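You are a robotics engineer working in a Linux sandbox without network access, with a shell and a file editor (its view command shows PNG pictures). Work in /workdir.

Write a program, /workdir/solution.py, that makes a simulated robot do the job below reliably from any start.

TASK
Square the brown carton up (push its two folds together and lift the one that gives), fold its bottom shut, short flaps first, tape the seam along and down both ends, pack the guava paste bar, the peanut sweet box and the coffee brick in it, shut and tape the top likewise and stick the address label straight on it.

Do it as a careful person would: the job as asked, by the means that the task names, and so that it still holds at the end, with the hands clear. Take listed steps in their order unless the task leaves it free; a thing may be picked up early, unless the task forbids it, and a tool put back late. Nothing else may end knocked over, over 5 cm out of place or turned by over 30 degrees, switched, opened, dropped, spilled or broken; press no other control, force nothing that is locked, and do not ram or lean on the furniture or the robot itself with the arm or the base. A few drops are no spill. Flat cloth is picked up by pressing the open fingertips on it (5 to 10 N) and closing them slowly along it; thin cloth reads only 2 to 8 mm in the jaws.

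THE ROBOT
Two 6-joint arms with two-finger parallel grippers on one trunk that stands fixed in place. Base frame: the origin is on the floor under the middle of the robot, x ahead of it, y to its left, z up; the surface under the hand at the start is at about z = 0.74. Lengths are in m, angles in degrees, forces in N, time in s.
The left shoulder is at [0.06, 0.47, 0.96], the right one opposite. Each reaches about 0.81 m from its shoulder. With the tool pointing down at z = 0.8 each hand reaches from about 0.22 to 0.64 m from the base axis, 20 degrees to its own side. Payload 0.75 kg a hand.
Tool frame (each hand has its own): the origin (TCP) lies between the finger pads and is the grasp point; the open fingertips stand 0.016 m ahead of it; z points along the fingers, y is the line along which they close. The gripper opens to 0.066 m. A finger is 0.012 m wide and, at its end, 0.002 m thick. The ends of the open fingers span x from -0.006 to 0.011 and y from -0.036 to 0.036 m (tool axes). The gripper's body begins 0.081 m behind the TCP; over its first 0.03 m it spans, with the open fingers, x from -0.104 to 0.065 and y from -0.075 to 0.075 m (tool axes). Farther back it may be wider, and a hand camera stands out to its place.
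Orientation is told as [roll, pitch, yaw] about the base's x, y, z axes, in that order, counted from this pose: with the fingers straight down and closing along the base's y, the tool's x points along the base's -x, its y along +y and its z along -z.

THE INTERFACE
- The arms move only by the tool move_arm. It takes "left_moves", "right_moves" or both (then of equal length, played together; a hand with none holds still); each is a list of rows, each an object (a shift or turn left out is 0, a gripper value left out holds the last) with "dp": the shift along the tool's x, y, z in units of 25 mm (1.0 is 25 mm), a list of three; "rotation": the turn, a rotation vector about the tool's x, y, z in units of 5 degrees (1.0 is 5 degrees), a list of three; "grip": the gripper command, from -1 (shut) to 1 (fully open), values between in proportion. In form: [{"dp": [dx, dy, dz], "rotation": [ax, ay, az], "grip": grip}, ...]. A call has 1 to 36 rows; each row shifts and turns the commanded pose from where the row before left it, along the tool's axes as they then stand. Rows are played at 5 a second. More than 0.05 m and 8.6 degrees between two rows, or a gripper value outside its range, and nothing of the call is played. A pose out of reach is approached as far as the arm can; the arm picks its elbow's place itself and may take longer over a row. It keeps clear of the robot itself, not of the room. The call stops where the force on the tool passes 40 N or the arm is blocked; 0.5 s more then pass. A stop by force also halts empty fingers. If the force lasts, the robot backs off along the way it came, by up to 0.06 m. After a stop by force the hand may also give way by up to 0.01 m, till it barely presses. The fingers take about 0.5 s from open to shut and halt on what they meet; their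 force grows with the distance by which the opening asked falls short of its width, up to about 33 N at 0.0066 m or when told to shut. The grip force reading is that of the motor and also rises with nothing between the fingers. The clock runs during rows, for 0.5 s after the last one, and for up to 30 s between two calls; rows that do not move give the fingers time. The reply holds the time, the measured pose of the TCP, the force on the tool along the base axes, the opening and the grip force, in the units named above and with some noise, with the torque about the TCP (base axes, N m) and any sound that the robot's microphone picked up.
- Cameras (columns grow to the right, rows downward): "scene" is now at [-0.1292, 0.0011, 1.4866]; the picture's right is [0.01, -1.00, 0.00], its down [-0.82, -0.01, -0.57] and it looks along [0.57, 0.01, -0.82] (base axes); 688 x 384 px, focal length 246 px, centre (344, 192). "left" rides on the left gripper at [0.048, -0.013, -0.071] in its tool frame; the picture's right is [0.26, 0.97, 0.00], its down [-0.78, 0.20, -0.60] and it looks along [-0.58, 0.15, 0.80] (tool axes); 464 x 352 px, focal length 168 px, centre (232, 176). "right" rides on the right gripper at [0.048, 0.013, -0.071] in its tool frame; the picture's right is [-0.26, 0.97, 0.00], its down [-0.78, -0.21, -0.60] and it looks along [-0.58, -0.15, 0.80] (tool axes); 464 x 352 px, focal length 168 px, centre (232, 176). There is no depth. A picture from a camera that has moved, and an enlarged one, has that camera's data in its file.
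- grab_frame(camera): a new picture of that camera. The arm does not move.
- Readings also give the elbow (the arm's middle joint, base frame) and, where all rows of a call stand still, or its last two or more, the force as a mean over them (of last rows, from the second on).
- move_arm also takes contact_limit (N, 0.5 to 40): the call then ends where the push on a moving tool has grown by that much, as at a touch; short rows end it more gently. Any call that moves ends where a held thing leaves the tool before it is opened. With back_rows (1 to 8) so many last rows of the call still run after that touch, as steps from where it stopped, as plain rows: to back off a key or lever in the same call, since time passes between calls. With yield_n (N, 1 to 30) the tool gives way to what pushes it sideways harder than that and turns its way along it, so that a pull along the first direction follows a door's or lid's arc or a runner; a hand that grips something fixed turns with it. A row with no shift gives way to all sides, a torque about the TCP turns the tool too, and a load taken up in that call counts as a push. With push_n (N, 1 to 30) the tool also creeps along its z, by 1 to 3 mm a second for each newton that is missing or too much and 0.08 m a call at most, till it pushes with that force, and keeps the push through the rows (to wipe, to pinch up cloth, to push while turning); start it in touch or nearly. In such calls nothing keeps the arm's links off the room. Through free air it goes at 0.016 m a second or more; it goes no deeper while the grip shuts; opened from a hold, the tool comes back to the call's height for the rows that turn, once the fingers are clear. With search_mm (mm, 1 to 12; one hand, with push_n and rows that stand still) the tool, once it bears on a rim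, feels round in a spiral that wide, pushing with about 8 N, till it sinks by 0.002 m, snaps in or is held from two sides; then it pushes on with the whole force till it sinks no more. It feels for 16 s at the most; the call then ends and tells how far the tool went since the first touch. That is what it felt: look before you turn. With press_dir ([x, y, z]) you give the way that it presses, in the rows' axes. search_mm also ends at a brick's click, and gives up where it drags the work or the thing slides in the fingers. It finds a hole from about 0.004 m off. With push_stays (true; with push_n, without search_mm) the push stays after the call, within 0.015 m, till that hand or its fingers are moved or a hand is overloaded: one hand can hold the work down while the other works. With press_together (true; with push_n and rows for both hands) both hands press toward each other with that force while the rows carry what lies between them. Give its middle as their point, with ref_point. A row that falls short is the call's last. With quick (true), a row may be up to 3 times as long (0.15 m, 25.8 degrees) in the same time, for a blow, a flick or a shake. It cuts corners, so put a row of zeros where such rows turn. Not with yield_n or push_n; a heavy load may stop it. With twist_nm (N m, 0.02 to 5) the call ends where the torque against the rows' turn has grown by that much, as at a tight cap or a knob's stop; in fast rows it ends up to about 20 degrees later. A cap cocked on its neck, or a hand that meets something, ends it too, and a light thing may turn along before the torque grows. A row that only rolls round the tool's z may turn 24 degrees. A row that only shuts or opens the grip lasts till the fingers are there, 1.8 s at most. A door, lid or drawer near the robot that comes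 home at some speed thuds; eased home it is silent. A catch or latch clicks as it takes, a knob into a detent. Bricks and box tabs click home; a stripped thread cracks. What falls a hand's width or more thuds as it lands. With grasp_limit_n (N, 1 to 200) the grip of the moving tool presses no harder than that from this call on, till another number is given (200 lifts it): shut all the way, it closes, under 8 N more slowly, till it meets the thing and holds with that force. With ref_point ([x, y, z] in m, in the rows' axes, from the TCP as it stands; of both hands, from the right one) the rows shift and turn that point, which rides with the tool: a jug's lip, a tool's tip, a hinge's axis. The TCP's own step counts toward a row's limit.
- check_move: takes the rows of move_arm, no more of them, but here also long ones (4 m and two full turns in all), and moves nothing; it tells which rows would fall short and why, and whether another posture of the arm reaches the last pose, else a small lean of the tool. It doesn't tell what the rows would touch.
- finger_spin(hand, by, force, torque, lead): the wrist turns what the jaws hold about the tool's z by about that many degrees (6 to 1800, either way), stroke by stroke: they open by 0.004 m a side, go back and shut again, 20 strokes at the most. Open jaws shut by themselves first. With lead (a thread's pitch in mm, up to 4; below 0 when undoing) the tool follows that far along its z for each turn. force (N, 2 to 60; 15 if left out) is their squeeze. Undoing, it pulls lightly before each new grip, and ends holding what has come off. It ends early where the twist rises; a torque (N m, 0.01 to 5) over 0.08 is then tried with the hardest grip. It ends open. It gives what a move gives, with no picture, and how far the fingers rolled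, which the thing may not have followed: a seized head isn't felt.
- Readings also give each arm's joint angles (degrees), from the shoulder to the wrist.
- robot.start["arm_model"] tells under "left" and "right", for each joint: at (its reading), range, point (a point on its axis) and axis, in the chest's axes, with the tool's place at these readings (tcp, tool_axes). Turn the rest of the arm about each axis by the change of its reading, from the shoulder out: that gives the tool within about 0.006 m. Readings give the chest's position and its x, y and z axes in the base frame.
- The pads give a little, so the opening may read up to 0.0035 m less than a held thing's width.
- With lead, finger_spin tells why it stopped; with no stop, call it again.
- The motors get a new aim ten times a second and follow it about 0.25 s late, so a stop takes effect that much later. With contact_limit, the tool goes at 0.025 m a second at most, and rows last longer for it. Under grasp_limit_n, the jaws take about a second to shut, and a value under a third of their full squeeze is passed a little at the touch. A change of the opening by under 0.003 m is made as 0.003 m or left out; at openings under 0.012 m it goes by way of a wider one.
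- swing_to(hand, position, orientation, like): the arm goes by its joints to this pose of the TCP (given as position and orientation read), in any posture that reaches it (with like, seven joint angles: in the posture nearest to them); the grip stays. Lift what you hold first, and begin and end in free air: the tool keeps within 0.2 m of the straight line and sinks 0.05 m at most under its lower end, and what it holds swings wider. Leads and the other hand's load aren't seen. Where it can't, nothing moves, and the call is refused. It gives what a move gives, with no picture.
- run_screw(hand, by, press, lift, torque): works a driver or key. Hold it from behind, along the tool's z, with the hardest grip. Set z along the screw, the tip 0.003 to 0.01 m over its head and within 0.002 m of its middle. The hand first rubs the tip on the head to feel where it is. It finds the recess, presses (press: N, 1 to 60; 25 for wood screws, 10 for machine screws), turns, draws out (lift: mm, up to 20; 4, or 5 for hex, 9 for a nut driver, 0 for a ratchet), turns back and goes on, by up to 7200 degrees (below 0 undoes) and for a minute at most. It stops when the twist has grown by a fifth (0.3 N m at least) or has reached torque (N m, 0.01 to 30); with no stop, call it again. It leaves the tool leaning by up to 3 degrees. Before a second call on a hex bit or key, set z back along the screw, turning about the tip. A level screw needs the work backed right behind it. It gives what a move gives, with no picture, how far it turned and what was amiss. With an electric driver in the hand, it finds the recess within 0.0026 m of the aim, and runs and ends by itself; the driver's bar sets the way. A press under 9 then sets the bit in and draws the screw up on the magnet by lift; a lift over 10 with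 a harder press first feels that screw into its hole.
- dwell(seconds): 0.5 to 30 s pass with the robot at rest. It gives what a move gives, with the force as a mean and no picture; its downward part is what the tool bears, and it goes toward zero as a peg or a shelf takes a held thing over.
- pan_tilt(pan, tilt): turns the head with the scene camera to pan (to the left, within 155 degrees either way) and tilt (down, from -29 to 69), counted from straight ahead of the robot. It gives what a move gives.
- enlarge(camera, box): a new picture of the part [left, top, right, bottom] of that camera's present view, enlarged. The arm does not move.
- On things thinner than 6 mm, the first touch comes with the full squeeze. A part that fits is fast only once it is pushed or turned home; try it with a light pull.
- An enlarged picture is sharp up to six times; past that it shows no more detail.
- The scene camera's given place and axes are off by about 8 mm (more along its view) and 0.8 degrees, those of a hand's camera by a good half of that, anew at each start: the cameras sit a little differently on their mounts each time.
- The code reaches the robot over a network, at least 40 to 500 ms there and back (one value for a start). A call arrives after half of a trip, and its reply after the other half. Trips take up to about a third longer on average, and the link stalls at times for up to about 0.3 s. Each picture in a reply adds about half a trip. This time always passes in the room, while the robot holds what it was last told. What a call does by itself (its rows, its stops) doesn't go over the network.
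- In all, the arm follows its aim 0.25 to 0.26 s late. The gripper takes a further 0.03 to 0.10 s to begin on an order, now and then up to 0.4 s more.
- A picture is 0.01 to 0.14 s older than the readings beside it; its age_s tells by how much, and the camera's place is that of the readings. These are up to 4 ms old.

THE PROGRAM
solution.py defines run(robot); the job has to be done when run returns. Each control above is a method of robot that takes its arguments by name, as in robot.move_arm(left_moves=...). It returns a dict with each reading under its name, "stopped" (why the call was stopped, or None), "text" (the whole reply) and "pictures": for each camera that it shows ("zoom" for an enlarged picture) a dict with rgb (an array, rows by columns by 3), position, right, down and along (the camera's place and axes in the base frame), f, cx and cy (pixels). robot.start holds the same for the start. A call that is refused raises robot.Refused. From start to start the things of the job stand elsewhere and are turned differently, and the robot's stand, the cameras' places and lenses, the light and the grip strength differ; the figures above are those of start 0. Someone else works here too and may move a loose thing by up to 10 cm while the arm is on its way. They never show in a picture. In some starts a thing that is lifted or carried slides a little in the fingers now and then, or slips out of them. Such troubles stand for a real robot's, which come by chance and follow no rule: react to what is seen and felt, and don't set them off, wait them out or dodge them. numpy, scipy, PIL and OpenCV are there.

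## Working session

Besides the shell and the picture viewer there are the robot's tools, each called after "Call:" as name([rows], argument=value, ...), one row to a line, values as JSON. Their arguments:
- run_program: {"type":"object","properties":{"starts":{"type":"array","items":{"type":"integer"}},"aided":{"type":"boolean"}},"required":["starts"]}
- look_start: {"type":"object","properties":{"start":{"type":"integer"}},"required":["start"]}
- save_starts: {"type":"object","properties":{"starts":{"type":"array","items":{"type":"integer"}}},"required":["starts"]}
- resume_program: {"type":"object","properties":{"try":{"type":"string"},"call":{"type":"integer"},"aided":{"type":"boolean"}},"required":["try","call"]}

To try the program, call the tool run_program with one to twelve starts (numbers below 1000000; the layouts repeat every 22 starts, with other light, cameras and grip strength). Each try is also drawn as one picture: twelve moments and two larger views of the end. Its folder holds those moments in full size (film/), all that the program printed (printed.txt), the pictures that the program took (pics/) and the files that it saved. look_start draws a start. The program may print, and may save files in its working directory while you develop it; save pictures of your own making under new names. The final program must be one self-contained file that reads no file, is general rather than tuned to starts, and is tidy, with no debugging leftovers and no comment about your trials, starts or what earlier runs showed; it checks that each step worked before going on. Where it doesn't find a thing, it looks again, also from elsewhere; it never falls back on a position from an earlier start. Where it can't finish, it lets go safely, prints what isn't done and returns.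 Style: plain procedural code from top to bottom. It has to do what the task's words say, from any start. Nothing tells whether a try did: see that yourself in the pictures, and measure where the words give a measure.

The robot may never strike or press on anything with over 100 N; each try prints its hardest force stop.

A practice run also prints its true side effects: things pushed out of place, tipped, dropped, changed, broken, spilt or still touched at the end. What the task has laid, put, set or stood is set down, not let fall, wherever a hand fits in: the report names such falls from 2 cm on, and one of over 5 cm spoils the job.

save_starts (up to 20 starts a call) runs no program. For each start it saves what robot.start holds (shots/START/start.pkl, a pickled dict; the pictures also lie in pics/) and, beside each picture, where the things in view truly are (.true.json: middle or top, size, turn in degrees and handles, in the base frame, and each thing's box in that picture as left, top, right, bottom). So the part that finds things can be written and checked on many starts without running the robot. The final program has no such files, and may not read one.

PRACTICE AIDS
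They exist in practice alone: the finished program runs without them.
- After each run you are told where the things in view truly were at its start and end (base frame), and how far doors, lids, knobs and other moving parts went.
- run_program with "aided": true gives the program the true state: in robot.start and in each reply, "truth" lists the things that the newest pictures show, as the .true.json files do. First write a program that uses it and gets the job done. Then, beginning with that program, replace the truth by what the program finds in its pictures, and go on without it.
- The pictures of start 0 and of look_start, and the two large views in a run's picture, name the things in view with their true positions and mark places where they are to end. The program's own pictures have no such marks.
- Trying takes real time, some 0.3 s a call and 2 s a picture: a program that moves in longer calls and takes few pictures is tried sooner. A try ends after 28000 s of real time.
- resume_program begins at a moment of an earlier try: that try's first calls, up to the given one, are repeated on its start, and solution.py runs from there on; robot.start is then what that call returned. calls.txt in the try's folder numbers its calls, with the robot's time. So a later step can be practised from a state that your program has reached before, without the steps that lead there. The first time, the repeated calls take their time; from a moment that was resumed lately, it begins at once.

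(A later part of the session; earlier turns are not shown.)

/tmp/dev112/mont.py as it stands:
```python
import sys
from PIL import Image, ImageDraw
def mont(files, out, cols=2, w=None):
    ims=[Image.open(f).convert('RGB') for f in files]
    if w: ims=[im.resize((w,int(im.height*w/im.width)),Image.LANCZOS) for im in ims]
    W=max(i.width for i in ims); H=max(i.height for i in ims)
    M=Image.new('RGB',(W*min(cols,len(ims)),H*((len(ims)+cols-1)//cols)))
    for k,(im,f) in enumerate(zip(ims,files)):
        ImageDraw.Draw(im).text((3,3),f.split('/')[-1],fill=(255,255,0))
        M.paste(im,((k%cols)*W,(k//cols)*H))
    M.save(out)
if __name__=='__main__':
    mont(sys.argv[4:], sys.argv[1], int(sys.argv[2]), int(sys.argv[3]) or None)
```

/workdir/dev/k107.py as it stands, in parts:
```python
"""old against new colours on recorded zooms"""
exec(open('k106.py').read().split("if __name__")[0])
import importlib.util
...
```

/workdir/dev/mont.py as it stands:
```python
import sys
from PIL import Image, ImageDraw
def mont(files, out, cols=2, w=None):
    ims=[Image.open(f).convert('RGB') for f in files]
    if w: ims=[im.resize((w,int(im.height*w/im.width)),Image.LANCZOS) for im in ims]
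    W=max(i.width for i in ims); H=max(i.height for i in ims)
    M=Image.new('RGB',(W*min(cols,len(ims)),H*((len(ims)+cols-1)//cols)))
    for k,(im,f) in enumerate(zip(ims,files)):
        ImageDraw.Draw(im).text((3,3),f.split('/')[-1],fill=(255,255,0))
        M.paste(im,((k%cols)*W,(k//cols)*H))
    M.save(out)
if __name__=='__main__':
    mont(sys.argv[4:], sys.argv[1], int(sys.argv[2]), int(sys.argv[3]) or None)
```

```bash
cd /workdir/dev; sed -i 's/split("if __name__")/split("\\nif __name__")/' k106.py k107.py; head -3 k106.py k107.py; nproc; time python3 k107.py; cat cam.py cal.py
```

```text
==> k106.py <==
"""index recorded scene zooms that are centred on a thing whose true place is known from the layout"""
exec(open('k103.py').read().split("\nif __name__")[0])
def truth(s):

==> k107.py <==
"""old against new colours on recorded zooms"""
exec(open('k106.py').read().split("\nif __name__")[0])
import importlib.util
2
gains [[0.89 0.98 0.91]
 [0.99 0.99 1.01]
 [1.09 1.02 1.11]]
guava paste bar 97 col [0.93 0.94 0.96 0.99] -> [0.93 0.95 0.96 0.99] vis 0.85 0.85 spilt [0. 0. 0.] shift [0.6  0.68 1.23] worst [(45, 0.93, 0.93), (6002, 0.94, 0.93), (3005, 0.94, 0.95)]
peanut sweet box 101 col [0.83 0.85 0.9  0.95] -> [0.83 0.85 0.9  0.95] vis 0.93 0.96 spilt [0.   0.   0.01] shift [2.1  1.57 1.93] worst [(61, 0.83, 0.83), (17, 0.83, 0.83), (6001, 0.86, 0.85)]
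coffee brick 101 col [0.87 0.88 0.91 0.97] -> [0.89 0.9  0.91 0.96] vis 0.79 0.78 spilt [0. 0. 0.] shift [1.69 1.45 1.02] worst [(3005, 0.87, 0.89), (4001, 0.87, 0.89), (13, 0.89, 0.9)]
red tape gun 105 col [0.94 0.94 0.94 0.96] -> [0.94 0.94 0.95 0.96] vis 0.98 0.98 spilt [0.05 0.06 0.06] shift [0.7  0.45 0.22] worst [(6008, 0.94, 0.94), (47, 0.94, 0.94), (51, 0.94, 0.94)]
address label 83 col [0.98 0.99 0.99 1.  ] -> [0.99 0.99 0.99 1.  ] vis 0.85 0.85 spilt [0.   0.03 0.05] shift [0.91 0.63 0.83] worst [(1013, 0.99, 0.99), (2007, 0.99, 0.99), (56, 0.99, 0.99)]


# ---------------------------------------------------------------- cameras

def posed(P, offset, mount):
    """The picture with its camera's true place and axes, given the joints' offsets and the cameras' seats on their mounts."""
    camera, q, eye, C = P['told']
    eye, C = eye + C @ mount[camera][:3], C @ turned(mount[camera][3:])
    if camera in HANDS:
        (p, R), (true_p, true_R) = forward(camera, q), forward(camera, q + offset[camera])
        eye, C = true_p + true_R @ R.T @ (eye - p), true_R @ R.T @ C
    return {**P, 'eye': eye, 'C': C}


def view(P, camera):
    q = read_joints(camera) - S['offset'][camera] if camera in HANDS else None
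    return posed({'rgb': np.ascontiguousarray(P['rgb']), 'gains': S['gains'].get(camera, 1), 'f': P['f'], 'middle': V(P['cx'], P['cy']) - 0.5,
                  'told': (camera, q, V(*P['position']), np.stack([P['right'], P['down'], P['along']], 1))}, S['offset'], S['mount'])


def project(P, points):
    d = (points - P['eye']) @ P['C']
    return P['middle'] + P['f'] * d[..., :2] / np.maximum(d[..., 2:], 0.01)


def rays(P, pixels):
    return np.insert((pixels - P['middle']) / P['f'], 2, 1, axis=-1) @ P['C'].T


def land(P, pixels, point, normal=Z):
    """Where the rays through some pixels meet a plane."""
    d = rays(P, pixels)
    return P['eye'] + d * ((point - P['eye']) @ normal / (d @ normal))[..., None]


def sample(P, values, points):
    """The values that a map of the picture has along rows of points."""
    return cv2.remap(values, project(P, points).astype('f'), None, cv2.INTER_LINEAR)


def picture(camera):
    P = view(take(S['robot'].grab_frame(camera=camera))['pictures'][camera], camera)
    S['whole'][camera] = P, now(camera) if camera in HANDS else None
    return P


def close_up(point, span, camera='scene'):
    """An enlarged picture of what lies round a point, about `span` metres wide."""
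    P, pose = S['whole'][camera]
    if camera in HANDS:
        p, R = now(camera)
        point = pose[0] + pose[1] @ R.T @ (point - p)
    size = V(*P['rgb'].shape[1::-1])
    half = size / 2 * min(1, P['f'] * span / np.linalg.norm(point - P['eye']) / size[0])
    c = np.clip(project(P, point), half, size - half)
    return view(take(S['robot'].enlarge(camera=camera, box=[*map(float, c - half), *map(float, c + half)]))['pictures']['zoom'], camera)


# ---------------------------------------------------------------- calibration on the leaflet

LEAFLET, FACING = V(0.76, 0, 0.87), V(0.87, 0, -0.5)
VIEWS = [(-5, -5, 135, 100, 50, -20), (-5, 5, 130, 90, 70, -130), (45, 20, 55, -25, 85, -135), (55, -10, 125, -70, 50, -100),
         (55, -10, 125, -80, 35, -30), (52, 20, 110, -90, 50, 115), (35, 15, 50, 20, 75, 135)]


def grey(P):
    return cv2.cvtColor(P['rgb'], cv2.COLOR_RGB2GRAY)


def warp(image, H, size):
    return cv2.warpPerspective(image, H, size, flags=cv2.INTER_CUBIC | cv2.WARP_INVERSE_MAP)


def detail(image):
    """The picture's fine print, at the same contrast everywhere."""
    image = cv2.GaussianBlur(image.astype('f'), (0, 0), 1.6)
    image -= cv2.GaussianBlur(image, (0, 0), 6)
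    return np.clip(128 + 50 * image / np.sqrt(cv2.GaussianBlur(image ** 2, (0, 0), 8) + 25), 0, 255).astype(np.uint8)


def same_print(A, B):
    """Pixels of two pictures that show the same points of the leaflet, or None."""
    a, b, size = grey(A), grey(B), A['rgb'].shape[1::-1]
    square = V((0, 0), (1, 0), (0, 1), (1, 1)) * 200 + 100
    H = cv2.findHomography(square + 150, project(B, land(A, square, LEAFLET, FACING)))[0]
    sift = cv2.SIFT_create()
    ka, da = sift.detectAndCompute(cv2.GaussianBlur(a, (0, 0), 1), None)
    kb, db = sift.detectAndCompute(warp(b, H, (size[0] + 300, size[1] + 300)), None)
    if min(len(ka), len(kb)) < 20:
        return None
    good = [m for m, other in cv2.BFMatcher().knnMatch(da, db, k=2) if m.distance < 0.8 * other.distance]
    pa, pb = V(*[ka[m.queryIdx].pt for m in good]), V(*[kb[m.trainIdx].pt for m in good])
    corners = cv2.goodFeaturesToTrack(detail(a), 250, 0.05, 10, blockSize=9)
    clear = cv2.erode((cv2.medianBlur(b, 11) > 35).astype(np.uint8), np.ones((5, 5)), borderValue=0)
    for tolerance in (3, 1, 1):
        G, fits = cv2.findHomography(pa, pb, cv2.RANSAC, tolerance) if len(pa) > 20 else (None, None)
        if G is None or fits.sum() < 20:
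            return None
        found = pa[fits[:, 0] > 0], cv2.perspectiveTransform(pb[fits[:, 0] > 0][None], H)[0]
        H = H @ G
        free = cv2.erode(warp(clear, H, size), np.ones((25, 25)))[tuple(corners[:, 0, ::-1].astype(int).T)] > 0
        moved, tracked, error = cv2.calcOpticalFlowPyrLK(detail(a), detail(warp(b, H, size)), corners, None, maxLevel=1)
        keep = free & (tracked[:, 0] > 0) & (error[:, 0] < 22)
        pa, pb = corners[keep, 0], moved[keep, 0]
    return found


def adjust(sightings):
    """Find the joint offsets and camera seats with which all pairs of pictures agree. Returns the miss in pixels."""
    spread = np.r_[[0.008, 0.008, 0.015, 0.8, 0.8, 0.8], [0.2, 30, 30], [2, 0.5, 0.5, 4, 3, 3, 0.004, 0.004, 0.006, 0.5, 0.5, 0.5] * 2]
    def unpack(x):
        scene, sheet, *arms = np.split(x * spread, (6, 9, 15, 21, 27))
        return sheet, dict(zip(HANDS, arms[::2])), dict(zip(HANDS, arms[1::2]), scene=scene)
    def misses(x):
        sheet, *errors = unpack(x)
        plane = LEAFLET + sheet[0] * X, turned(V(0, *sheet[1:])) @ FACING
        return np.concatenate([(project(posed(B, *errors), land(posed(A, *errors), a, *plane)) - b).ravel() * 4 / np.sqrt(len(a))
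                               for A, B, a, b in sightings])
    x = np.zeros(len(spread))
    for loss in ('linear', 'soft_l1'):
        x = least_squares(lambda x: np.r_[misses(x), x], x, loss=loss, max_nfev=30).x
    _, S['offset'], S['mount'] = unpack(x)
    return np.median(np.abs(misses(x)))


def calibrate():
    """Learn where the hands and cameras truly are, by looking at the leaflet from many postures."""
    take(S['robot'].pan_tilt(pan=0, tilt=45))
    park(*HANDS)
    for h in HANDS:
        picture(h)
    S['gains']['scene'] = balance(picture('scene')); say('gains', S['gains'])
    reference, sightings = close_up(LEAFLET, 0.76), []
    for q in VIEWS:
        glide({h: q * SENSE[h] for h in HANDS})
        wait(0.5)
        for P in [close_up(LEAFLET, 0.7, h) for h in HANDS]:
            pair = same_print(reference, P)
            if pair:
                sightings.append((reference, P, *pair))
    glide({h: PARK * SENSE[h] for h in HANDS})
    require(len(sightings) >= 6 and adjust(sightings) < 0.5, 'the cameras do not agree about the leaflet'); calibrated(sightings)
    park(*HANDS)
real	0m35.028s
user	1m2.719s
sys	0m3.737s
```

```bash
cd /workdir/dev; cat job.py; cat k99.py; cat dbg.py; diff old/f173/see.py see.py; diff old/f173/things.py things.py
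```

```text
# ---------------------------------------------------------------- the job

def shutting(end):
    return [('folding the %s short flaps' % end, fold_short), ('folding the %s long flaps' % end, fold_long), ('taping the ' + end, tape)]


STEPS = [('calibrating', calibrate), ('squaring the carton up', square), ('standing it on end', stand),
         *shutting('bottom'), ('turning the carton over', flip),
         *[('packing the ' + name, pack, name, side) for name, side in zip(GOODS, (-1, 1, 0))],
         *shutting('top'), ('laying the label on', lay_label), ('pressing the label down', press_label)]


def let_go():
    """Put back whatever the hands still hold, and take them out of the way."""
    for needed, action, *args in ((holds_ware(), put_back, 'left'), ('right' in S['taken'], put_back, 'right'),
                                  (holds_gun(), lay_gun), (True, withdraw)):
        if needed:
            with suppress(Trouble, S['robot'].Refused):
                action(*args)


def run(robot):
    begin(robot)
    for k, (_, step, *args) in enumerate(STEPS):
        try:
            attempt(step, *args)
        except (Trouble, robot.Refused) as trouble:
            let_go()
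            print('Stopped, because %s. Not done: %s.' % (trouble, ', '.join(name for name, *_ in STEPS[k:])))
            return
    print('The carton is packed, taped and labelled.')
import sys,json,glob; sys.path.insert(0,'/workdir')
from solution import *
import solution as so
def load(f):
    j=json.load(open(f[:-4]+'.json')); return {'rgb':np.ascontiguousarray(cv2.imread(f)[...,::-1]),'f':j['f'],'middle':V(*j['middle']),'eye':V(*j['eye']),'C':V(*j['C'])}
G={'167_start0':(0.583,-0.329,165,180),'167_start3':(0.598,-0.345,174,180),'167_start5':(0.55,-0.385,174,180),'167_start6':(0.47,0.03,63,180),'167_start4':(0.43,-0.19,42,270),
'168_start0':(0.74,-0.35,159,270),'168_start3':(0.78,-0.4,-138,180),'168_start4':(0.486,0.011,8,180),'168_start8':(0.572,-0.03,-53,180),'168_start9':(0.69,-0.37,157,270),'168_start10':(0.466,-0.179,-26,180),'168_start11':(0.405,-0.184,-30,270)}
ims=[]
for d,g in G.items():
    P=load(glob.glob('../runs/%s/*dropped.png'%d)[0]); x=fit([P],lying_gun,V(*g),V(0.004,0.004,2,1)); parts=lying_gun(*x)
    hsv=cv2.cvtColor(cv2.GaussianBlur(P['rgb'].astype('f')/255,(0,0),0.8),cv2.COLOR_RGB2HSV); im=P['rgb'].copy(); out=[]
    for c,m in paint(P,parts).items():
        v=maps(P)[c][m>0]; out.append('%s +%.2f -%.2f hsv %s'%(c,(v>0).mean(),(v<0).mean(),np.median(hsv[m>0],0).round(2)))
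        cv2.drawContours(im,cv2.findContours(m,cv2.RETR_LIST,cv2.CHAIN_APPROX_NONE)[0],-1,(0,255,0),1)
    builtins.print(d,np.round(shares([P],parts),2),*out)
    c=project(P,V(*x[:2],0.77)).astype(int); im=np.pad(im,((150,150),(150,150),(0,0))); ims.append(im[c[1]:c[1]+300,c[0]:c[0]+300])
cv2.imwrite('/tmp/m.png',np.vstack([np.hstack(ims[:6]),np.hstack(ims[6:])])[...,::-1])
import json
np.set_printoptions(precision=4, suppress=True, linewidth=200)
T = {}
HEARD=[]
def heard():
    h=','.join(HEARD); HEARD.clear(); return h and 'HEARD '+h
def note(r):
    S['calls'] = S.get('calls', -1) + 1
    if r.get('heard'): HEARD.append(r['heard'])
    for t in r.get('truth', []): T[t['name'].replace('brown carton ', '')] = dict(t, at=S['r']['clock'])
DRY=False
def expect(f):
    if not f(): raise SystemExit('expect')
def said(why):
    if 'reach' in why: print([(k,v) for k,v in S['r'].items() if 'reach' in k])
    print('  stop:', re.sub(r'stopped in |the force on the tool |; the commanded.*| by as much as was asked|\(the readings.*?\)', '', why))
def check_reach(h, pose, q):
    if margin(h, pose, q) < -3 and S.get('warned') != S['r']['clock']: print('  !reach', h, pose[0], q.round()); S['warned'] = S['r']['clock']
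def tell(*a): print('  ',*[np.round(x,3) if isinstance(x,(np.ndarray,tuple)) else x for x in a])
def snap(name, p=(0.42, 0.0, 0.85), span=0.8, cam='scene'):
    if DRY: return
    if cam not in S['whole']: picture(cam)
    P = picture(cam) if (span is None or cam!='scene' and span==0.8) else close_up(V(*p), span, cam)
    keep(name, P); return P
def preset(k):
    """calibration of start 4 or 5, for resumed experiments"""
    o,m=CAL[k]
    for h in HANDS: S['offset'][h]=V(*o[h]); adopt(h)
    for c in m: S['mount'][c]=V(*m[c])
    for c in m: picture(c)
CAL={4: ({'left': [0.9154, -0.2947, 0.1355, -1.8893, 1.3519, -1.3371], 'right': [-1.4699, -0.3031, -0.0953, 4.6031, 1.4582, 2.4503]}, {'left': [-0.0002, 0.0022, 0.0013, 0.2342, 0.349, -0.196], 'right': [0.0002, 0.0013, -0.0007, 0.2928, 0.0021, -0.0226], 'scene': [-0.0048, 0.0002, 0.019, 0.4811, -0.6196, -0.0441]}), 5: ({'left': [1.4463, -0.2844, 0.251, -2.6118, 0.3499, 1.3432], 'right': [-1.1647, 0.1252, -0.3412, 4.1278, -0.6461, -2.4669]}, {'left': [-0.0045, -0.0026, -0.007, 0.1322, -0.0987, 0.0588], 'right': [0.0012, -0.0038, -0.0025, 0.2167, -0.1618, -0.024], 'scene': [0.0064, -0.0045, -0.0021, 0.257, -0.6133, -0.7371]})}
def plain(v):
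    if isinstance(v, dict): return {k: plain(x) for k, x in v.items()}
    if isinstance(v, (list, tuple)): return [plain(x) for x in v]
    return v.tolist() if isinstance(v, (np.ndarray, np.generic)) else v
def keep(name, P, **extra):
    if DRY: return
    S['n'] = S.get('n', 0) + 1
    cv2.imwrite('s%02d_%s.png' % (S['n'], name), P['rgb'][..., ::-1])
    json.dump(plain({k: v for k, v in P.items() if k not in ('rgb','maps')} | {'truth': T, 'extra': extra, 'cal': [S['offset'],S['mount']], 'r': {k: v for k, v in S['r'].items() if k.startswith(('left', 'right', 'clock'))}}), open('s%02d_%s.json' % (S['n'], name), 'w'))
def sh(tag, *hs, a=False):
    t = ' '.join('|%s %s lag %s F%s' % (h[0], ' '.join('%.0f' % (1000*x) for x in now(h)[0]), ','.join('%.0f' % (1000*x) for x in lag(h)), ','.join('%.0f' % x for x in force(h))) + (' w%.1f' % (1000*width(h)) if 0.001 < width(h) < 0.064 else '') for h in hs)
    print('%s %.0fs %s %s %s' % (tag, S['r']['clock'], t, angles() if a else '', heard()))
def angles():
    if not T: return ''
    return ' '.join('%s=%.0f' % (''.join(w[0] for w in k.split()), t['now']) for k, t in sorted(T.items(), key=lambda kv: kv[0].split()[::-1]) if 'now' in t and t['at'] == S['r']['clock'] and abs(t['now']) > 2.5 and abs(t['now']-90) > 1.1 and k not in ('back wall','right wall')) + ''.join(' %s%s %s' % (k[:2], [round(1000*x) for x in T[k].get('top', T[k].get('centre'))], T[k].get('yaw','')) for k in ([k for k in ('inside','brown carton','back wall') if k in T and T[k]['at'] == S['r']['clock']][:1]))

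import builtins, traceback
def print(*a):
    """details go to log.txt; only say() reaches the reply"""
    if DRY: return builtins.print(*a)
    with open('log.txt', 'a') as f: builtins.print(*a, file=f)
def say(*a):
    print(*a)
    if not DRY: builtins.print(*a)
def seen(P, shape, guess, x, camera, visible, coloured, spilt, trust=0):
    parts = shape(*x); name = parts[-1][0].replace(' ','') + str(len(parts)); im = P['rgb'].copy()
    print('   %s %s %s %s moved %s vis %.2f col %.2f spilt %.2f' % ('seen stays' if trust else 'seen', name, camera, np.round(x * (1000, 1000, 1, 1)[:len(x)]).astype(int), np.round((x - guess) * (1000, 1000, 1, 1)[:len(x)]).astype(int), visible, coloured, spilt))
    if coloured < 0.9 or visible < 0.5 or trust and camera in HANDS:
        keep(('poor_' if coloured < 0.9 or visible < 0.5 else 'stays_') + name, P, guess=guess, x=x, outline=[[c, p] for c, p in parts])
def where(e):
    return ' '.join('%s:%d' % (f.name, f.lineno) for f in traceback.extract_tb(e.__traceback__) if f.name not in ('attempt', 'play', 'move', 'go', 'require', 'run', 'main', 'do_steps'))
def failed(step, trouble):
    say('TROUBLE #%d %.0fs %s | %s' % (S['calls'], S['r']['clock'], str(trouble)[:150], where(trouble))); sh('at', *HANDS); snap('trouble')
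    S['troubles'] = S.get('troubles', 0) + 1
    if S['troubles'] >= GIVE_UP and 'moved while' not in str(trouble): raise SystemExit('trouble')
GIVE_UP = 12
def calibrated(sightings):
    print('sightings', len(sightings), 'CAL', plain([{k: v.round(4) for k, v in S[n].items()} for n in ('offset', 'mount')]))
def fitted(pictures, parts):
    if DRY: return
    for P in pictures:
        im=P['rgb'].copy()
        for m in paint(P, parts).values(): cv2.drawContours(im, cv2.findContours(m, cv2.RETR_LIST, cv2.CHAIN_APPROX_NONE)[0], -1, (0, 255, 0), 1)
        keep('fit', {**P, 'rgb': im})
def rolled(w, m, yaw, rim, h=None):
    if DRY: return
    B = np.stack([along(yaw + 90), along(yaw), Z], 1); p, R = now('right'); f = lambda v: ','.join('%.0f' % x for x in v)
    print('   roll %.0f,%.0f,%.0f at %s F %s w%.1f %s' % (1000 * w[0], 1000 * w[1], w[2], f(1000 * (p + R @ S['gun'][0] - m - (rim + 0.002) * Z) @ B), f(force('right') @ B), 1000 * width('right'), heard()))
def do_steps(first, last=99):
    for k, (what, step, *args) in list(enumerate(STEPS))[first:last + 1]:
        print('STEP %d #%d %.0fs %s %s' % (k, S['calls'], S['r']['clock'], what, plain([S[k] for k in ('carton','rim','short','near','far','gun place') if k in S]))); S['step'] = k
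        attempt(step, *args)
    say('ALL DONE %.0fs' % S['r']['clock'])
def recall(run):
    """calibration from an earlier run's log, for resumed experiments"""
    CAL['x'] = eval(run); preset('x')
def run(robot):
    begin(robot)
    try: main(robot)
    except BaseException as e:
        say('ABORT step', S.get('step'), repr(e), '' if isinstance(e, SystemExit) else where(e))
def gun_truth():
    for cam in ('scene','right','left'):
        take(S['robot'].grab_frame(camera=cam)); t=T.get('red tape gun')
        if t and t['at']==S['r']['clock']: break
    else: print('  gun unseen')
    c=V(*t['centre'])
    if t['tilt']<2: return c, rot(Z,t['yaw'])
    G0=now('right')[1]@S['gun'][1]
    def res(v):
        G=Rot.from_rotvec(v).as_matrix()@G0
        return np.r_[(G@V(-0.0954,-0.0173,0)-(V(*t['handles'][0])-c))/0.001,(np.degrees(np.arccos(G[2,2]))-t['tilt'])/0.5,(np.degrees(v)@G0[:,0])/0.3]
    return c, Rot.from_rotvec(least_squares(res,np.zeros(3)).x).as_matrix()@G0
def box_now():
    t=T['brown carton']; ts=[T[k] for k in ('left wall','right wall','back wall') if k in T]
    if T['left wall']['at']==T.get('right wall',{'at':0})['at']>t['at']:
        a=[T[k] for k in ('left wall','right wall')]; m=(V(*a[0]['centre'])+V(*a[1]['centre']))/2; return V(m[0],m[1],TABLE), wrap(heading(V(*a[0]['centre'])-m)-90-45,180)+45
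    o=max(ts,key=lambda v:v['at']); yaw=wrap(t['yaw']+90-45,180)+45; c=V(*t['centre']); n=along(yaw)*np.sign((V(*o['centre'])-c)@along(yaw))
    return V(*(c+0.0867*n)[:2],TABLE), yaw
def gs(w,m,yaw,rim,h0=None):
    r0=S['r']; gs1(w,m,yaw,rim); S['r']={**S['r'],'heard':r0.get('heard','')}
def gs1(w,m,yaw,rim):
    """true roller in the box's axes; twist of the gun in the grip about its own handle, pivot and roller axes"""
    h=heard(); c,G=gun_truth(); mt,yt=box_now(); B=np.stack([along(yaw+90),along(yaw),Z],1); p,R=now('right'); f=lambda v:','.join('%.0f'%x for x in v)
    r=(c+G@ROLLER-mt-(rim+0.002)*Z)@np.stack([along(yt+90),along(yt),Z],1)
    print('   roll %.0f,%.0f,%.0f fk %s true %s psi%.0f axis %s twist %s F %s w%.1f box %s %s'%(1000*w[0],1000*w[1],w[2],f(1000*(p+R@S['gun'][0]-m-(rim+0.002)*Z)@B),f(1000*r),np.degrees(np.arctan2(-G[:,0]@B[:,0],-G[2,0])),f(np.degrees(V(G[:,2]@along(yt+90),G[2,2]))),f(rotvec(S['gun'][1].T@R.T@G)),f(force('right')@B),1000*width('right'),f([*(1000*(mt-m)@B)[:2],yt-yaw]),h))
def views(tag,m,yaw,rim):
    if DRY: return
    c,G=gun_truth(); box=box_now(); p,R=now('right'); ex=dict(gun=[c,G],box=box,seen=[m,yaw],hand=[p,R],held=S['gun'],rim=rim)
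    keep(tag+'_scene',close_up(m+(rim+0.04)*Z-0.06*along(yaw+90),0.5),**ex)
    for h in HANDS: keep(tag+'_'+h,picture(h),**ex)
def force(h): return V(*S['r'][h + '_force'])
def sighted(m, yaw, rim):
    if DRY or not T: return
    c,G=gun_truth(); box=box_now(); P=close_up(roller()+0.03*along(yaw+90),0.25)
    keep('roller',P,gun=[c,G],box=box,seen=[m,yaw],fk=roller(),rim=rim); gs((0.06,0.012,0),m,yaw,rim)
4a5,13
> def balance(P):
>     """Gains that take most of the light's tint out of the head's pictures, judged by the blue of the table."""
>     top = V(*[[(x, y, TABLE) for x in np.linspace(0.33, 0.75, 40)] for y in np.linspace(-0.55, 0.55, 80)])
>     shades = np.log(sample(P, P['rgb'], top).reshape(-1, 3) + 1.0)
>     blueness = shades[:, 2] - shades[:, 0]
>     tint = np.median(shades[blueness > np.median(blueness)], 0) - np.log((105, 127, 151))
>     return np.exp(0.7 * (tint.mean() - tint))
> 
> 
7c16,17
<     hue, sat, val = cv2.split(cv2.cvtColor(cv2.GaussianBlur(P['rgb'].astype('f') / 255, (0, 0), 0.8), cv2.COLOR_RGB2HSV))
---
>     balanced = (P['rgb'] * P['gains'] / 255).astype('f')
>     hue, sat, val = cv2.split(cv2.cvtColor(cv2.GaussianBlur(balanced, (0, 0), 0.8), cv2.COLOR_RGB2HSV))
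10c20
<              'white': (sat < np.where(blue, 0.12, 0.24)) & (val > 0.55), 'red': red & (sat > 0.45), 'green': green & (sat > 0.3),
---
>              'white': (sat < np.where(blue, 0.15, 0.24)) & (val > 0.55), 'red': red & (sat > 0.45), 'green': green & (sat > 0.3),
61c71,72
<     return np.count_nonzero(inside) / (len(inside) + 1), *(np.sum(v > 0) / (np.count_nonzero(v) + 1) for v in (inside, around))
---
>     shown = np.count_nonzero(inside)
>     return shown / (len(inside) + 1), np.sum(inside > 0) / (shown + 1), np.sum(around > 0) / (len(around) + 1)
```

```bash
cd /workdir/dev; python3 mont.py /tmp/m.png 2 688 ../runs/173_start6005/pics/429_scene.png ../runs/173_start6011/pics/222_scene.png; cat core.py
```

```text
import re
from contextlib import suppress
import numpy as np
import cv2
from scipy.optimize import least_squares, minimize
from scipy.spatial.transform import Rotation as Rot

X, Y, Z = np.eye(3)
DOWN = np.diag([-1.0, 1.0, -1.0])
HANDS = ('left', 'right')
SIDE = {'left': 1, 'right': -1}
SHOULDER = {'left': np.array([0.06, 0.47, 0.96]), 'right': np.array([0.06, -0.47, 0.96])}
HEAD = np.array([-0.13, 0.0, 1.49])
TABLE = 0.74
TIP = 0.0155
STIFFNESS = np.array([78.0, 750.0, 700.0, 33.0, 110.0, 8.0])
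SENSE = {'left': np.array([-1, 1, 1, -1, 1, -1]), 'right': np.ones(6)}
PARK = (-10, -15, 100, 0, 80, 0)
S = {}


class Trouble(Exception):
    """A step could not be done."""


# ---------------------------------------------------------------- geometry

def V(*a):
    return np.array(a, float)


def unit(v):
    return np.asarray(v, float) / np.linalg.norm(v)


def rot(axis, deg):
    return cv2.Rodrigues(unit(axis) * np.radians(deg))[0]


def turned(v):
    return cv2.Rodrigues(np.radians(v))[0]


def rotvec(R):
    return Rot.from_matrix(R).as_rotvec(degrees=True)


def wrap(a, period=360.0):
    return (a + period / 2) % period - period / 2


def heading(v):
    return np.degrees(np.arctan2(v[1], v[0]))


def along(deg):
    return V(np.cos(np.radians(deg)), np.sin(np.radians(deg)), 0)


def frame(z, y):
    """Tool axes with the fingers along z, closing as nearly as may be along y."""
    z = unit(z)
    y = unit(y - z * (z @ y))
    return np.stack([np.cross(y, z), y, z], 1)


def aim(azimuth, tilt, roll=0.0):
    """Tool axes with the fingers tilted from straight down toward the azimuth."""
    return rot(Z, azimuth) @ rot(Y, -tilt) @ DOWN @ rot(Z, roll)


def tip(p, R):
    """The pose that puts the middle of the fingertips at p."""
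    return p - TIP * R[:, 2], R


def poke(p, azimuth, tilt):
    return tip(p, aim(azimuth, tilt))


def between(a, b, t):
    return a[0] + (b[0] - a[0]) * t, a[1] @ turned(rotvec(a[1].T @ b[1]) * t)


def forward(h, q):
    """Pose of the TCP at the joint angles q."""
    R, p = rot(Z, q[0]) @ rot(Y, q[1]), SHOULDER[h]
    p = p + R @ V(0.06, 0, 0.3)
    R = R @ rot(Y, q[2])
    p = p + 0.3 * R[:, 2]
    R = R @ rot(Z, q[3]) @ rot(Y, q[4]) @ rot(Z, q[5])
    return p + 0.2 * R[:, 2], R


def joints(h, pose, near=np.zeros(6)):
    """Joint angles for a pose, with the wrist in the posture nearest to `near`."""
    p, R = pose
    w = p - 0.2 * R[:, 2] - SHOULDER[h]
    d = np.clip(np.linalg.norm(w), 0.05, 0.6055)
    lift = np.degrees(np.arctan2(np.hypot(w[0], w[1]), w[2]))
    upper = lift - np.degrees(np.arccos((0.0036 + d * d) / (0.61188 * d)))
    lower = lift + np.degrees(np.arccos((d * d - 0.0036) / (0.6 * d)))
    M = (rot(Z, heading(w)) @ rot(Y, lower)).T @ R
    bend, a = np.degrees(np.arccos(np.clip(M[2, 2], -1, 1))), heading(M[:, 2])
    if abs(wrap(a - near[3])) > 90:
        a, bend = a + 180, -bend
    a = near[3] + wrap(a - near[3])
    roll = heading(((rot(Z, a) @ rot(Y, bend)).T @ M)[:, 0])
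    return V(heading(w), upper - 11.31, lower - upper + 11.31, a, bend, near[5] + wrap(roll - near[5]))


def margin(h, pose, near=np.zeros(6)):
    """Degrees that the tightest joint has to spare at a pose."""
    q = joints(h, pose, near)
    return min(103 + SIDE[h] * q[0], 68 - q[1], q[2] - 24, 165 - q[2], 172 - abs(q[3]), 123 - q[4], q[4] + 100, 172 - abs(q[5]))


# ---------------------------------------------------------------- arms

def take(reply):
    if 'left_position' in reply:
        S['r'] = reply
    note(reply)
    return reply


def wait(seconds):
    take(S['robot'].dwell(seconds=seconds))


def told(h):
    """The hand's pose as the motors tell it."""
    r = S['r']
    return V(*r[h + '_position']), Rot.from_euler('xyz', r[h + '_orientation'], degrees=True).as_matrix() @ DOWN


def read_joints(h):
    return joints(h, told(h), np.delete(S['r'][h + '_joint angles'], 2) * SENSE[h]) + S['offset'][h]


def now(h):
    return forward(h, read_joints(h))


def width(h):
    return S['r'][h + '_gripper_width']


def holds(h, least=0.001, most=0.064):
    return least < width(h) < most and S['r'][h + '_grip_force'] > 5


def torques(h, q, push, point=TIP * Z):
    """Joint torques with which a point that rides with the tool pushes with the given force."""
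    R, p, axes, points = np.eye(3), SHOULDER[h], [], []
    for axis, angle, link in zip((Z, Y, Y, Z, Y, Z), q, (0 * Z, V(0.06, 0, 0.3), 0.3 * Z, 0 * Z, 0.2 * Z, point)):
        axes.append(R @ axis)
        points.append(p)
        R = R @ rot(axis, angle)
        p = p + R @ link
    return np.cross(axes, p - np.array(points)) @ push


def give(h, d):
    """How far the fingertips yield along d for each newton."""
    return np.sum(torques(h, S['q'][h], d) ** 2 / STIFFNESS)


def lead(h, q):
    """What the command has to lie beyond the joint angles q, for sag, friction and the push asked."""
    upper, hand = 0.306 * np.sin(np.radians(q[1] + 11.3)), 0.7 * torques(h, q, -Z)
    hand[1] = 0.15 * forward(h, q)[1][:, 2] @ along(q[0])
    drag = V(0.15, 0.52 + 1.6 * max(upper, 0), 0.52, 0.22, 0.27, 0.25)
    sag = V(0, -0.45 - 3.3 * upper - 1.9 * hand[1], -0.4, -1.6 * hand[3], -0.15 * np.cos(np.radians(q[3])) - 1.6 * hand[4], 0)
    effort = torques(h, q, S['push'][h], S['point'][h]) + torques(h, q, *S['load'][h])
    return drag * S['slip'][h] + sag + S['bias'][h] + np.degrees(effort / STIFFNESS) - S['offset'][h]


def bear(h, weight=0.0, middle=0 * Z, point=TIP * Z):
    """Note what the hand carries, and with which point of that it will push; both in the tool's axes."""
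    S['load'][h], S['point'][h] = (weight * Z, middle), point


def adopt(h):
    """Take the place where the hand is for the place where it should be."""
    S['goal'][h], S['q'][h] = now(h), read_joints(h)


def settle(h, push):
    """Start afresh from the readings, knowing only with what force the hand pushes."""
    adopt(h)
    S['push'][h] = push
    S['cmd'][h] = forward(h, S['q'][h] + lead(h, S['q'][h]))[0], S['cmd'][h][1]


def begin(robot):
    S.update(robot=robot, goal={}, q={}, cmd={}, slip={}, bias={}, push={}, point={}, load={}, whole={}, gains={}, taken={}, drifted=set(HANDS))
    S.update(offset={h: np.zeros(6) for h in HANDS}, mount={c: np.zeros(6) for c in HANDS + ('scene',)})
    take(robot.start)
    for h in HANDS:
        S['slip'][h], S['bias'][h], S['push'][h] = np.zeros(6), np.zeros(6), np.zeros(3)
        bear(h)
        adopt(h)
        S['cmd'][h] = forward(h, S['q'][h] + lead(h, S['q'][h]))


def commands(paths, push):
    """For each row, the pose to send to each hand, so that it passes its path with the push asked."""
    count = len(next(iter(paths.values())))
    steps = {h: (f - S['push'][h]) / count for h, f in push.items()}
    sent = [{h: S['cmd'][h] for h in paths}]
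    for k in range(count):
        row, last = {}, sent[-1]
        for h, path in paths.items():
            q = joints(h, path[k], S['q'][h])
            check_reach(h, path[k], q)
            S['push'][h] = S['push'][h] + steps.get(h, 0)
            S['slip'][h] = np.clip(S['slip'][h] + (q - S['q'][h]) / 0.2, -1, 1)
            S['q'][h], S['goal'][h], row[h] = q, path[k], forward(h, q + lead(h, q))
        n = 1 + int(max(max(np.linalg.norm(row[h][0] - last[h][0]) / 0.048,
                            np.linalg.norm(rotvec(last[h][1].T @ row[h][1])) / 8.4) for h in paths))
        sent += [{h: between(last[h], row[h], (i + 1) / n) for h in paths} for i in range(n)]
    return sent


def play(paths, grips, push=None, **options):
    """Play poses at five a second, easing over to the push asked."""
    everything = commands(paths, push or {})
    for first in range(0, len(everything) - 1, 36):
        sent, rows = everything[first:first + 37], {}
        for h in paths:
            rows[h + '_moves'] = [{'dp': (a[h][1].T @ (b[h][0] - a[h][0]) / 0.025).tolist(),
                                   'rotation': (rotvec(a[h][1].T @ b[h][1]) / 5).tolist(),
                                   **({'grip': float(grips[h])} if h in grips else {})} for a, b in zip(sent, sent[1:])]
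        reply = take(S['robot'].move_arm(**rows, **options))
        S['cmd'].update(sent[-1])
        if first + 37 >= len(everything):
            S['q'].update({h: joints(h, S['goal'][h], read_joints(h)) for h in paths if abs(read_joints(h) - S['q'][h])[3] > 90})
        why = reply['stopped'] or next((key for key in reply if 'out of reach' in key), None)
        if why or 'push_n' in options:
            S['drifted'] |= set(paths)
        if why:
            said(why)
            row = re.search(r'row (\d+)', why)
            for h in paths:
                adopt(h)
                S['push'][h] = np.zeros(3)
                if not reply['stopped']:
                    S['cmd'][h] = forward(h, S['q'][h] + lead(h, S['q'][h]))
                elif row and "row's line" in why:
                    k = min(int(row.group(1)), len(sent) - 1)
                    (a, _), (b, R) = sent[k - 1][h], sent[k][h]
                    S['cmd'][h] = a + (b - a) * ((told(h)[0] - a) @ (b - a)) / ((b - a) @ (b - a) + 1e-9), R
                else:
                    S['cmd'][h] = told(h)
            raise Trouble('a move was cut short (%s)' % why.split(';')[0])


def move(left=None, right=None, speed=0.18, turn=35, grips=None, hold=0, **options):
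    """Move one or both hands in straight lines through a pose or a list of poses."""
    ways = {h: w if isinstance(w, list) else [w] for h, w in zip(HANDS, (left, right)) if w is not None}
    paths, last = {h: [] for h in ways}, dict(S['goal'])
    for k in range(max(len(w) for w in ways.values())):
        goal = {h: w[min(k, len(w) - 1)] for h, w in ways.items()}
        n = max(max(np.linalg.norm(goal[h][0] - last[h][0]) / speed,
                    np.linalg.norm(rotvec(last[h][1].T @ goal[h][1])) / turn) for h in ways)
        n = max(1, int(np.ceil(5 * n - 1e-6)))
        for h in ways:
            paths[h] += [between(last[h], goal[h], (i + 1) / n) for i in range(n)]
        last.update(goal)
    play({h: paths[h] + [last[h]] * hold for h in ways}, grips or {}, **options)


def glide(goal, pace=1.0):
    """Move the arms evenly to these joint angles."""
    rows = 1 + int(max(np.abs((q - S['q'][h]) / (6, 6, 7, 9, 9, 12)).max() for h, q in goal.items()) / pace)
    play({h: [forward(h, S['q'][h] + (q - S['q'][h]) * (k + 1) / rows) for k in range(rows)] for h, q in goal.items()}, {})


def swing(h, pose, near=np.zeros(6)):
    """Go to a pose by the joints, into the wrist posture nearest to `near`."""
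    def reaches(q):
        slip = np.clip((q - S['q'][h]) / 0.2, -1, 1)
        S['slip'][h], S['bias'][h], S['push'][h] = slip, np.zeros(6), np.zeros(3)
        p, R = forward(h, q + lead(h, q))
        with suppress(S['robot'].Refused):
            reply = take(S['robot'].swing_to(hand=h, position=p.tolist(), like=np.insert(q * SENSE[h], 2, 0).tolist(),
                                             orientation=Rot.from_matrix(R @ DOWN).as_euler('xyz', degrees=True).tolist()))
            S['goal'][h], S['q'][h], S['cmd'][h] = forward(h, q), q, (p, R)
            S['drifted'].discard(h)
            require(not reply['stopped'], 'the %s arm met something' % h)
            return True
        said('swing refused %s %s' % (S['q'][h].round(), q.round()))
    goal = joints(h, pose, near)
    if not reaches(goal):
        for q in ((goal + S['q'][h]) / 2 + V(0, -8, -5, 0, 0, 0), goal):
            if not reaches(q):
                glide({h: q})


def park(*hands):
    """Take the hands up and aside, out of the scene camera's way."""
    for h in hands:
        swing(h, forward(h, PARK * SENSE[h]))


def back(pose, d):
    return pose[0] - d * pose[1][:, 2], pose[1]


def withdraw():
    """Draw the hands back and up from wherever they are, as far as the arms allow, and park them."""
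    for h in HANDS:
        if not holds(h):
            bear(h)
        if np.abs(S['q'][h] - PARK * SENSE[h]).max() > 3:
            for way in (-0.06 * S['goal'][h][1][:, 2], 0.08 * Z + 0.04 * unit(SHOULDER[h] - S['goal'][h][0])):
                if S['goal'][h][0][2] < 1.04:
                    with suppress(Trouble):
                        shift(h, way, push=0 * Z)
            park(h)


def put_back(h, hanging=0):
    """Set what the hand holds down where it was taken; in an arc if its far end (1) or near end (-1) hangs down."""
    def arc(a):
        return p + 0.1 * np.sin(a) * Z - 0.08 * hanging * (1 - np.cos(a)) * R[:, 0] * (1, 1, 0), R
    (p, R), posture = S['taken'].pop(h)
    withdraw()
    swing(h, (arc(1.3)[0] + 0.07 * Z, R), posture)
    go(h, arc(1.3), speed=0.05)
    learn(h)
    go(h, [arc(a) for a in (1, 0.7, 0.35, 0)], speed=0.04, hold=1); sh('put',h)
    bear(h)
    grip(h, min(width(h) / 0.033 - 0.3, 1))
    go(h, back((p, R), 0.07), speed=0.06)
    withdraw()


def attempt(step, *args):
    """Do a step, beginning it again if it goes wrong."""
    for _ in range(5):
        try:
            return step(*args)
        except Trouble as trouble:
            failed(step, trouble)
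            withdraw()
    return step(*args)


def go(h, way, grip=None, push=None, **options):
    move(**{h: way}, grips=None if grip is None else {h: grip}, push=None if push is None else {h: push}, **options)


def shift(h, d, **options):
    go(h, (S['goal'][h][0] + d, S['goal'][h][1]), **options)


def grip(h, value, **options):
    play({h: [S['goal'][h]]}, {h: value}, **options)


def press(h, newtons):
    """Lean on what is under the fingertips, and go on leaning."""
    go(h, S['goal'][h], push_n=newtons, press_dir=list(S['goal'][h][1].T @ -Z), push_stays=True, hold=8)
    settle(h, -newtons * Z)


def learn(*hands):
    """In free air: learn by how much the joints miss their aim, and allow for it from now on."""
    for h in hands:
        p, R = now(h)
        if h in S['drifted']:
            S['drifted'].discard(h)
            S['cmd'][h], p = (S['cmd'][h][0] - lag(h), S['cmd'][h][1]), S['goal'][h][0]
        miss = S['q'][h] - joints(h, (p, R), S['q'][h])
        if abs(S['q'][h][4]) < 15:
            miss[5], miss[3] = miss[5] + miss[3], 0
        S['bias'][h] = np.clip(S['bias'][h] + miss, -5, 5)


def arrive(*hands, within=0.003):
    """In free air: make good what the hands still miss of their aim."""
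    for _ in range(3):
        if max(np.linalg.norm(lag(h)) for h in hands) < within:
            return
        learn(*hands)
        move(**{h: S['goal'][h] for h in hands}, hold=1)


def require(condition, complaint):
    if not condition:
        raise Trouble(complaint)


def lag(h):
    """From where the hand is to where it should be."""
    return S['goal'][h][0] - now(h)[0]
```

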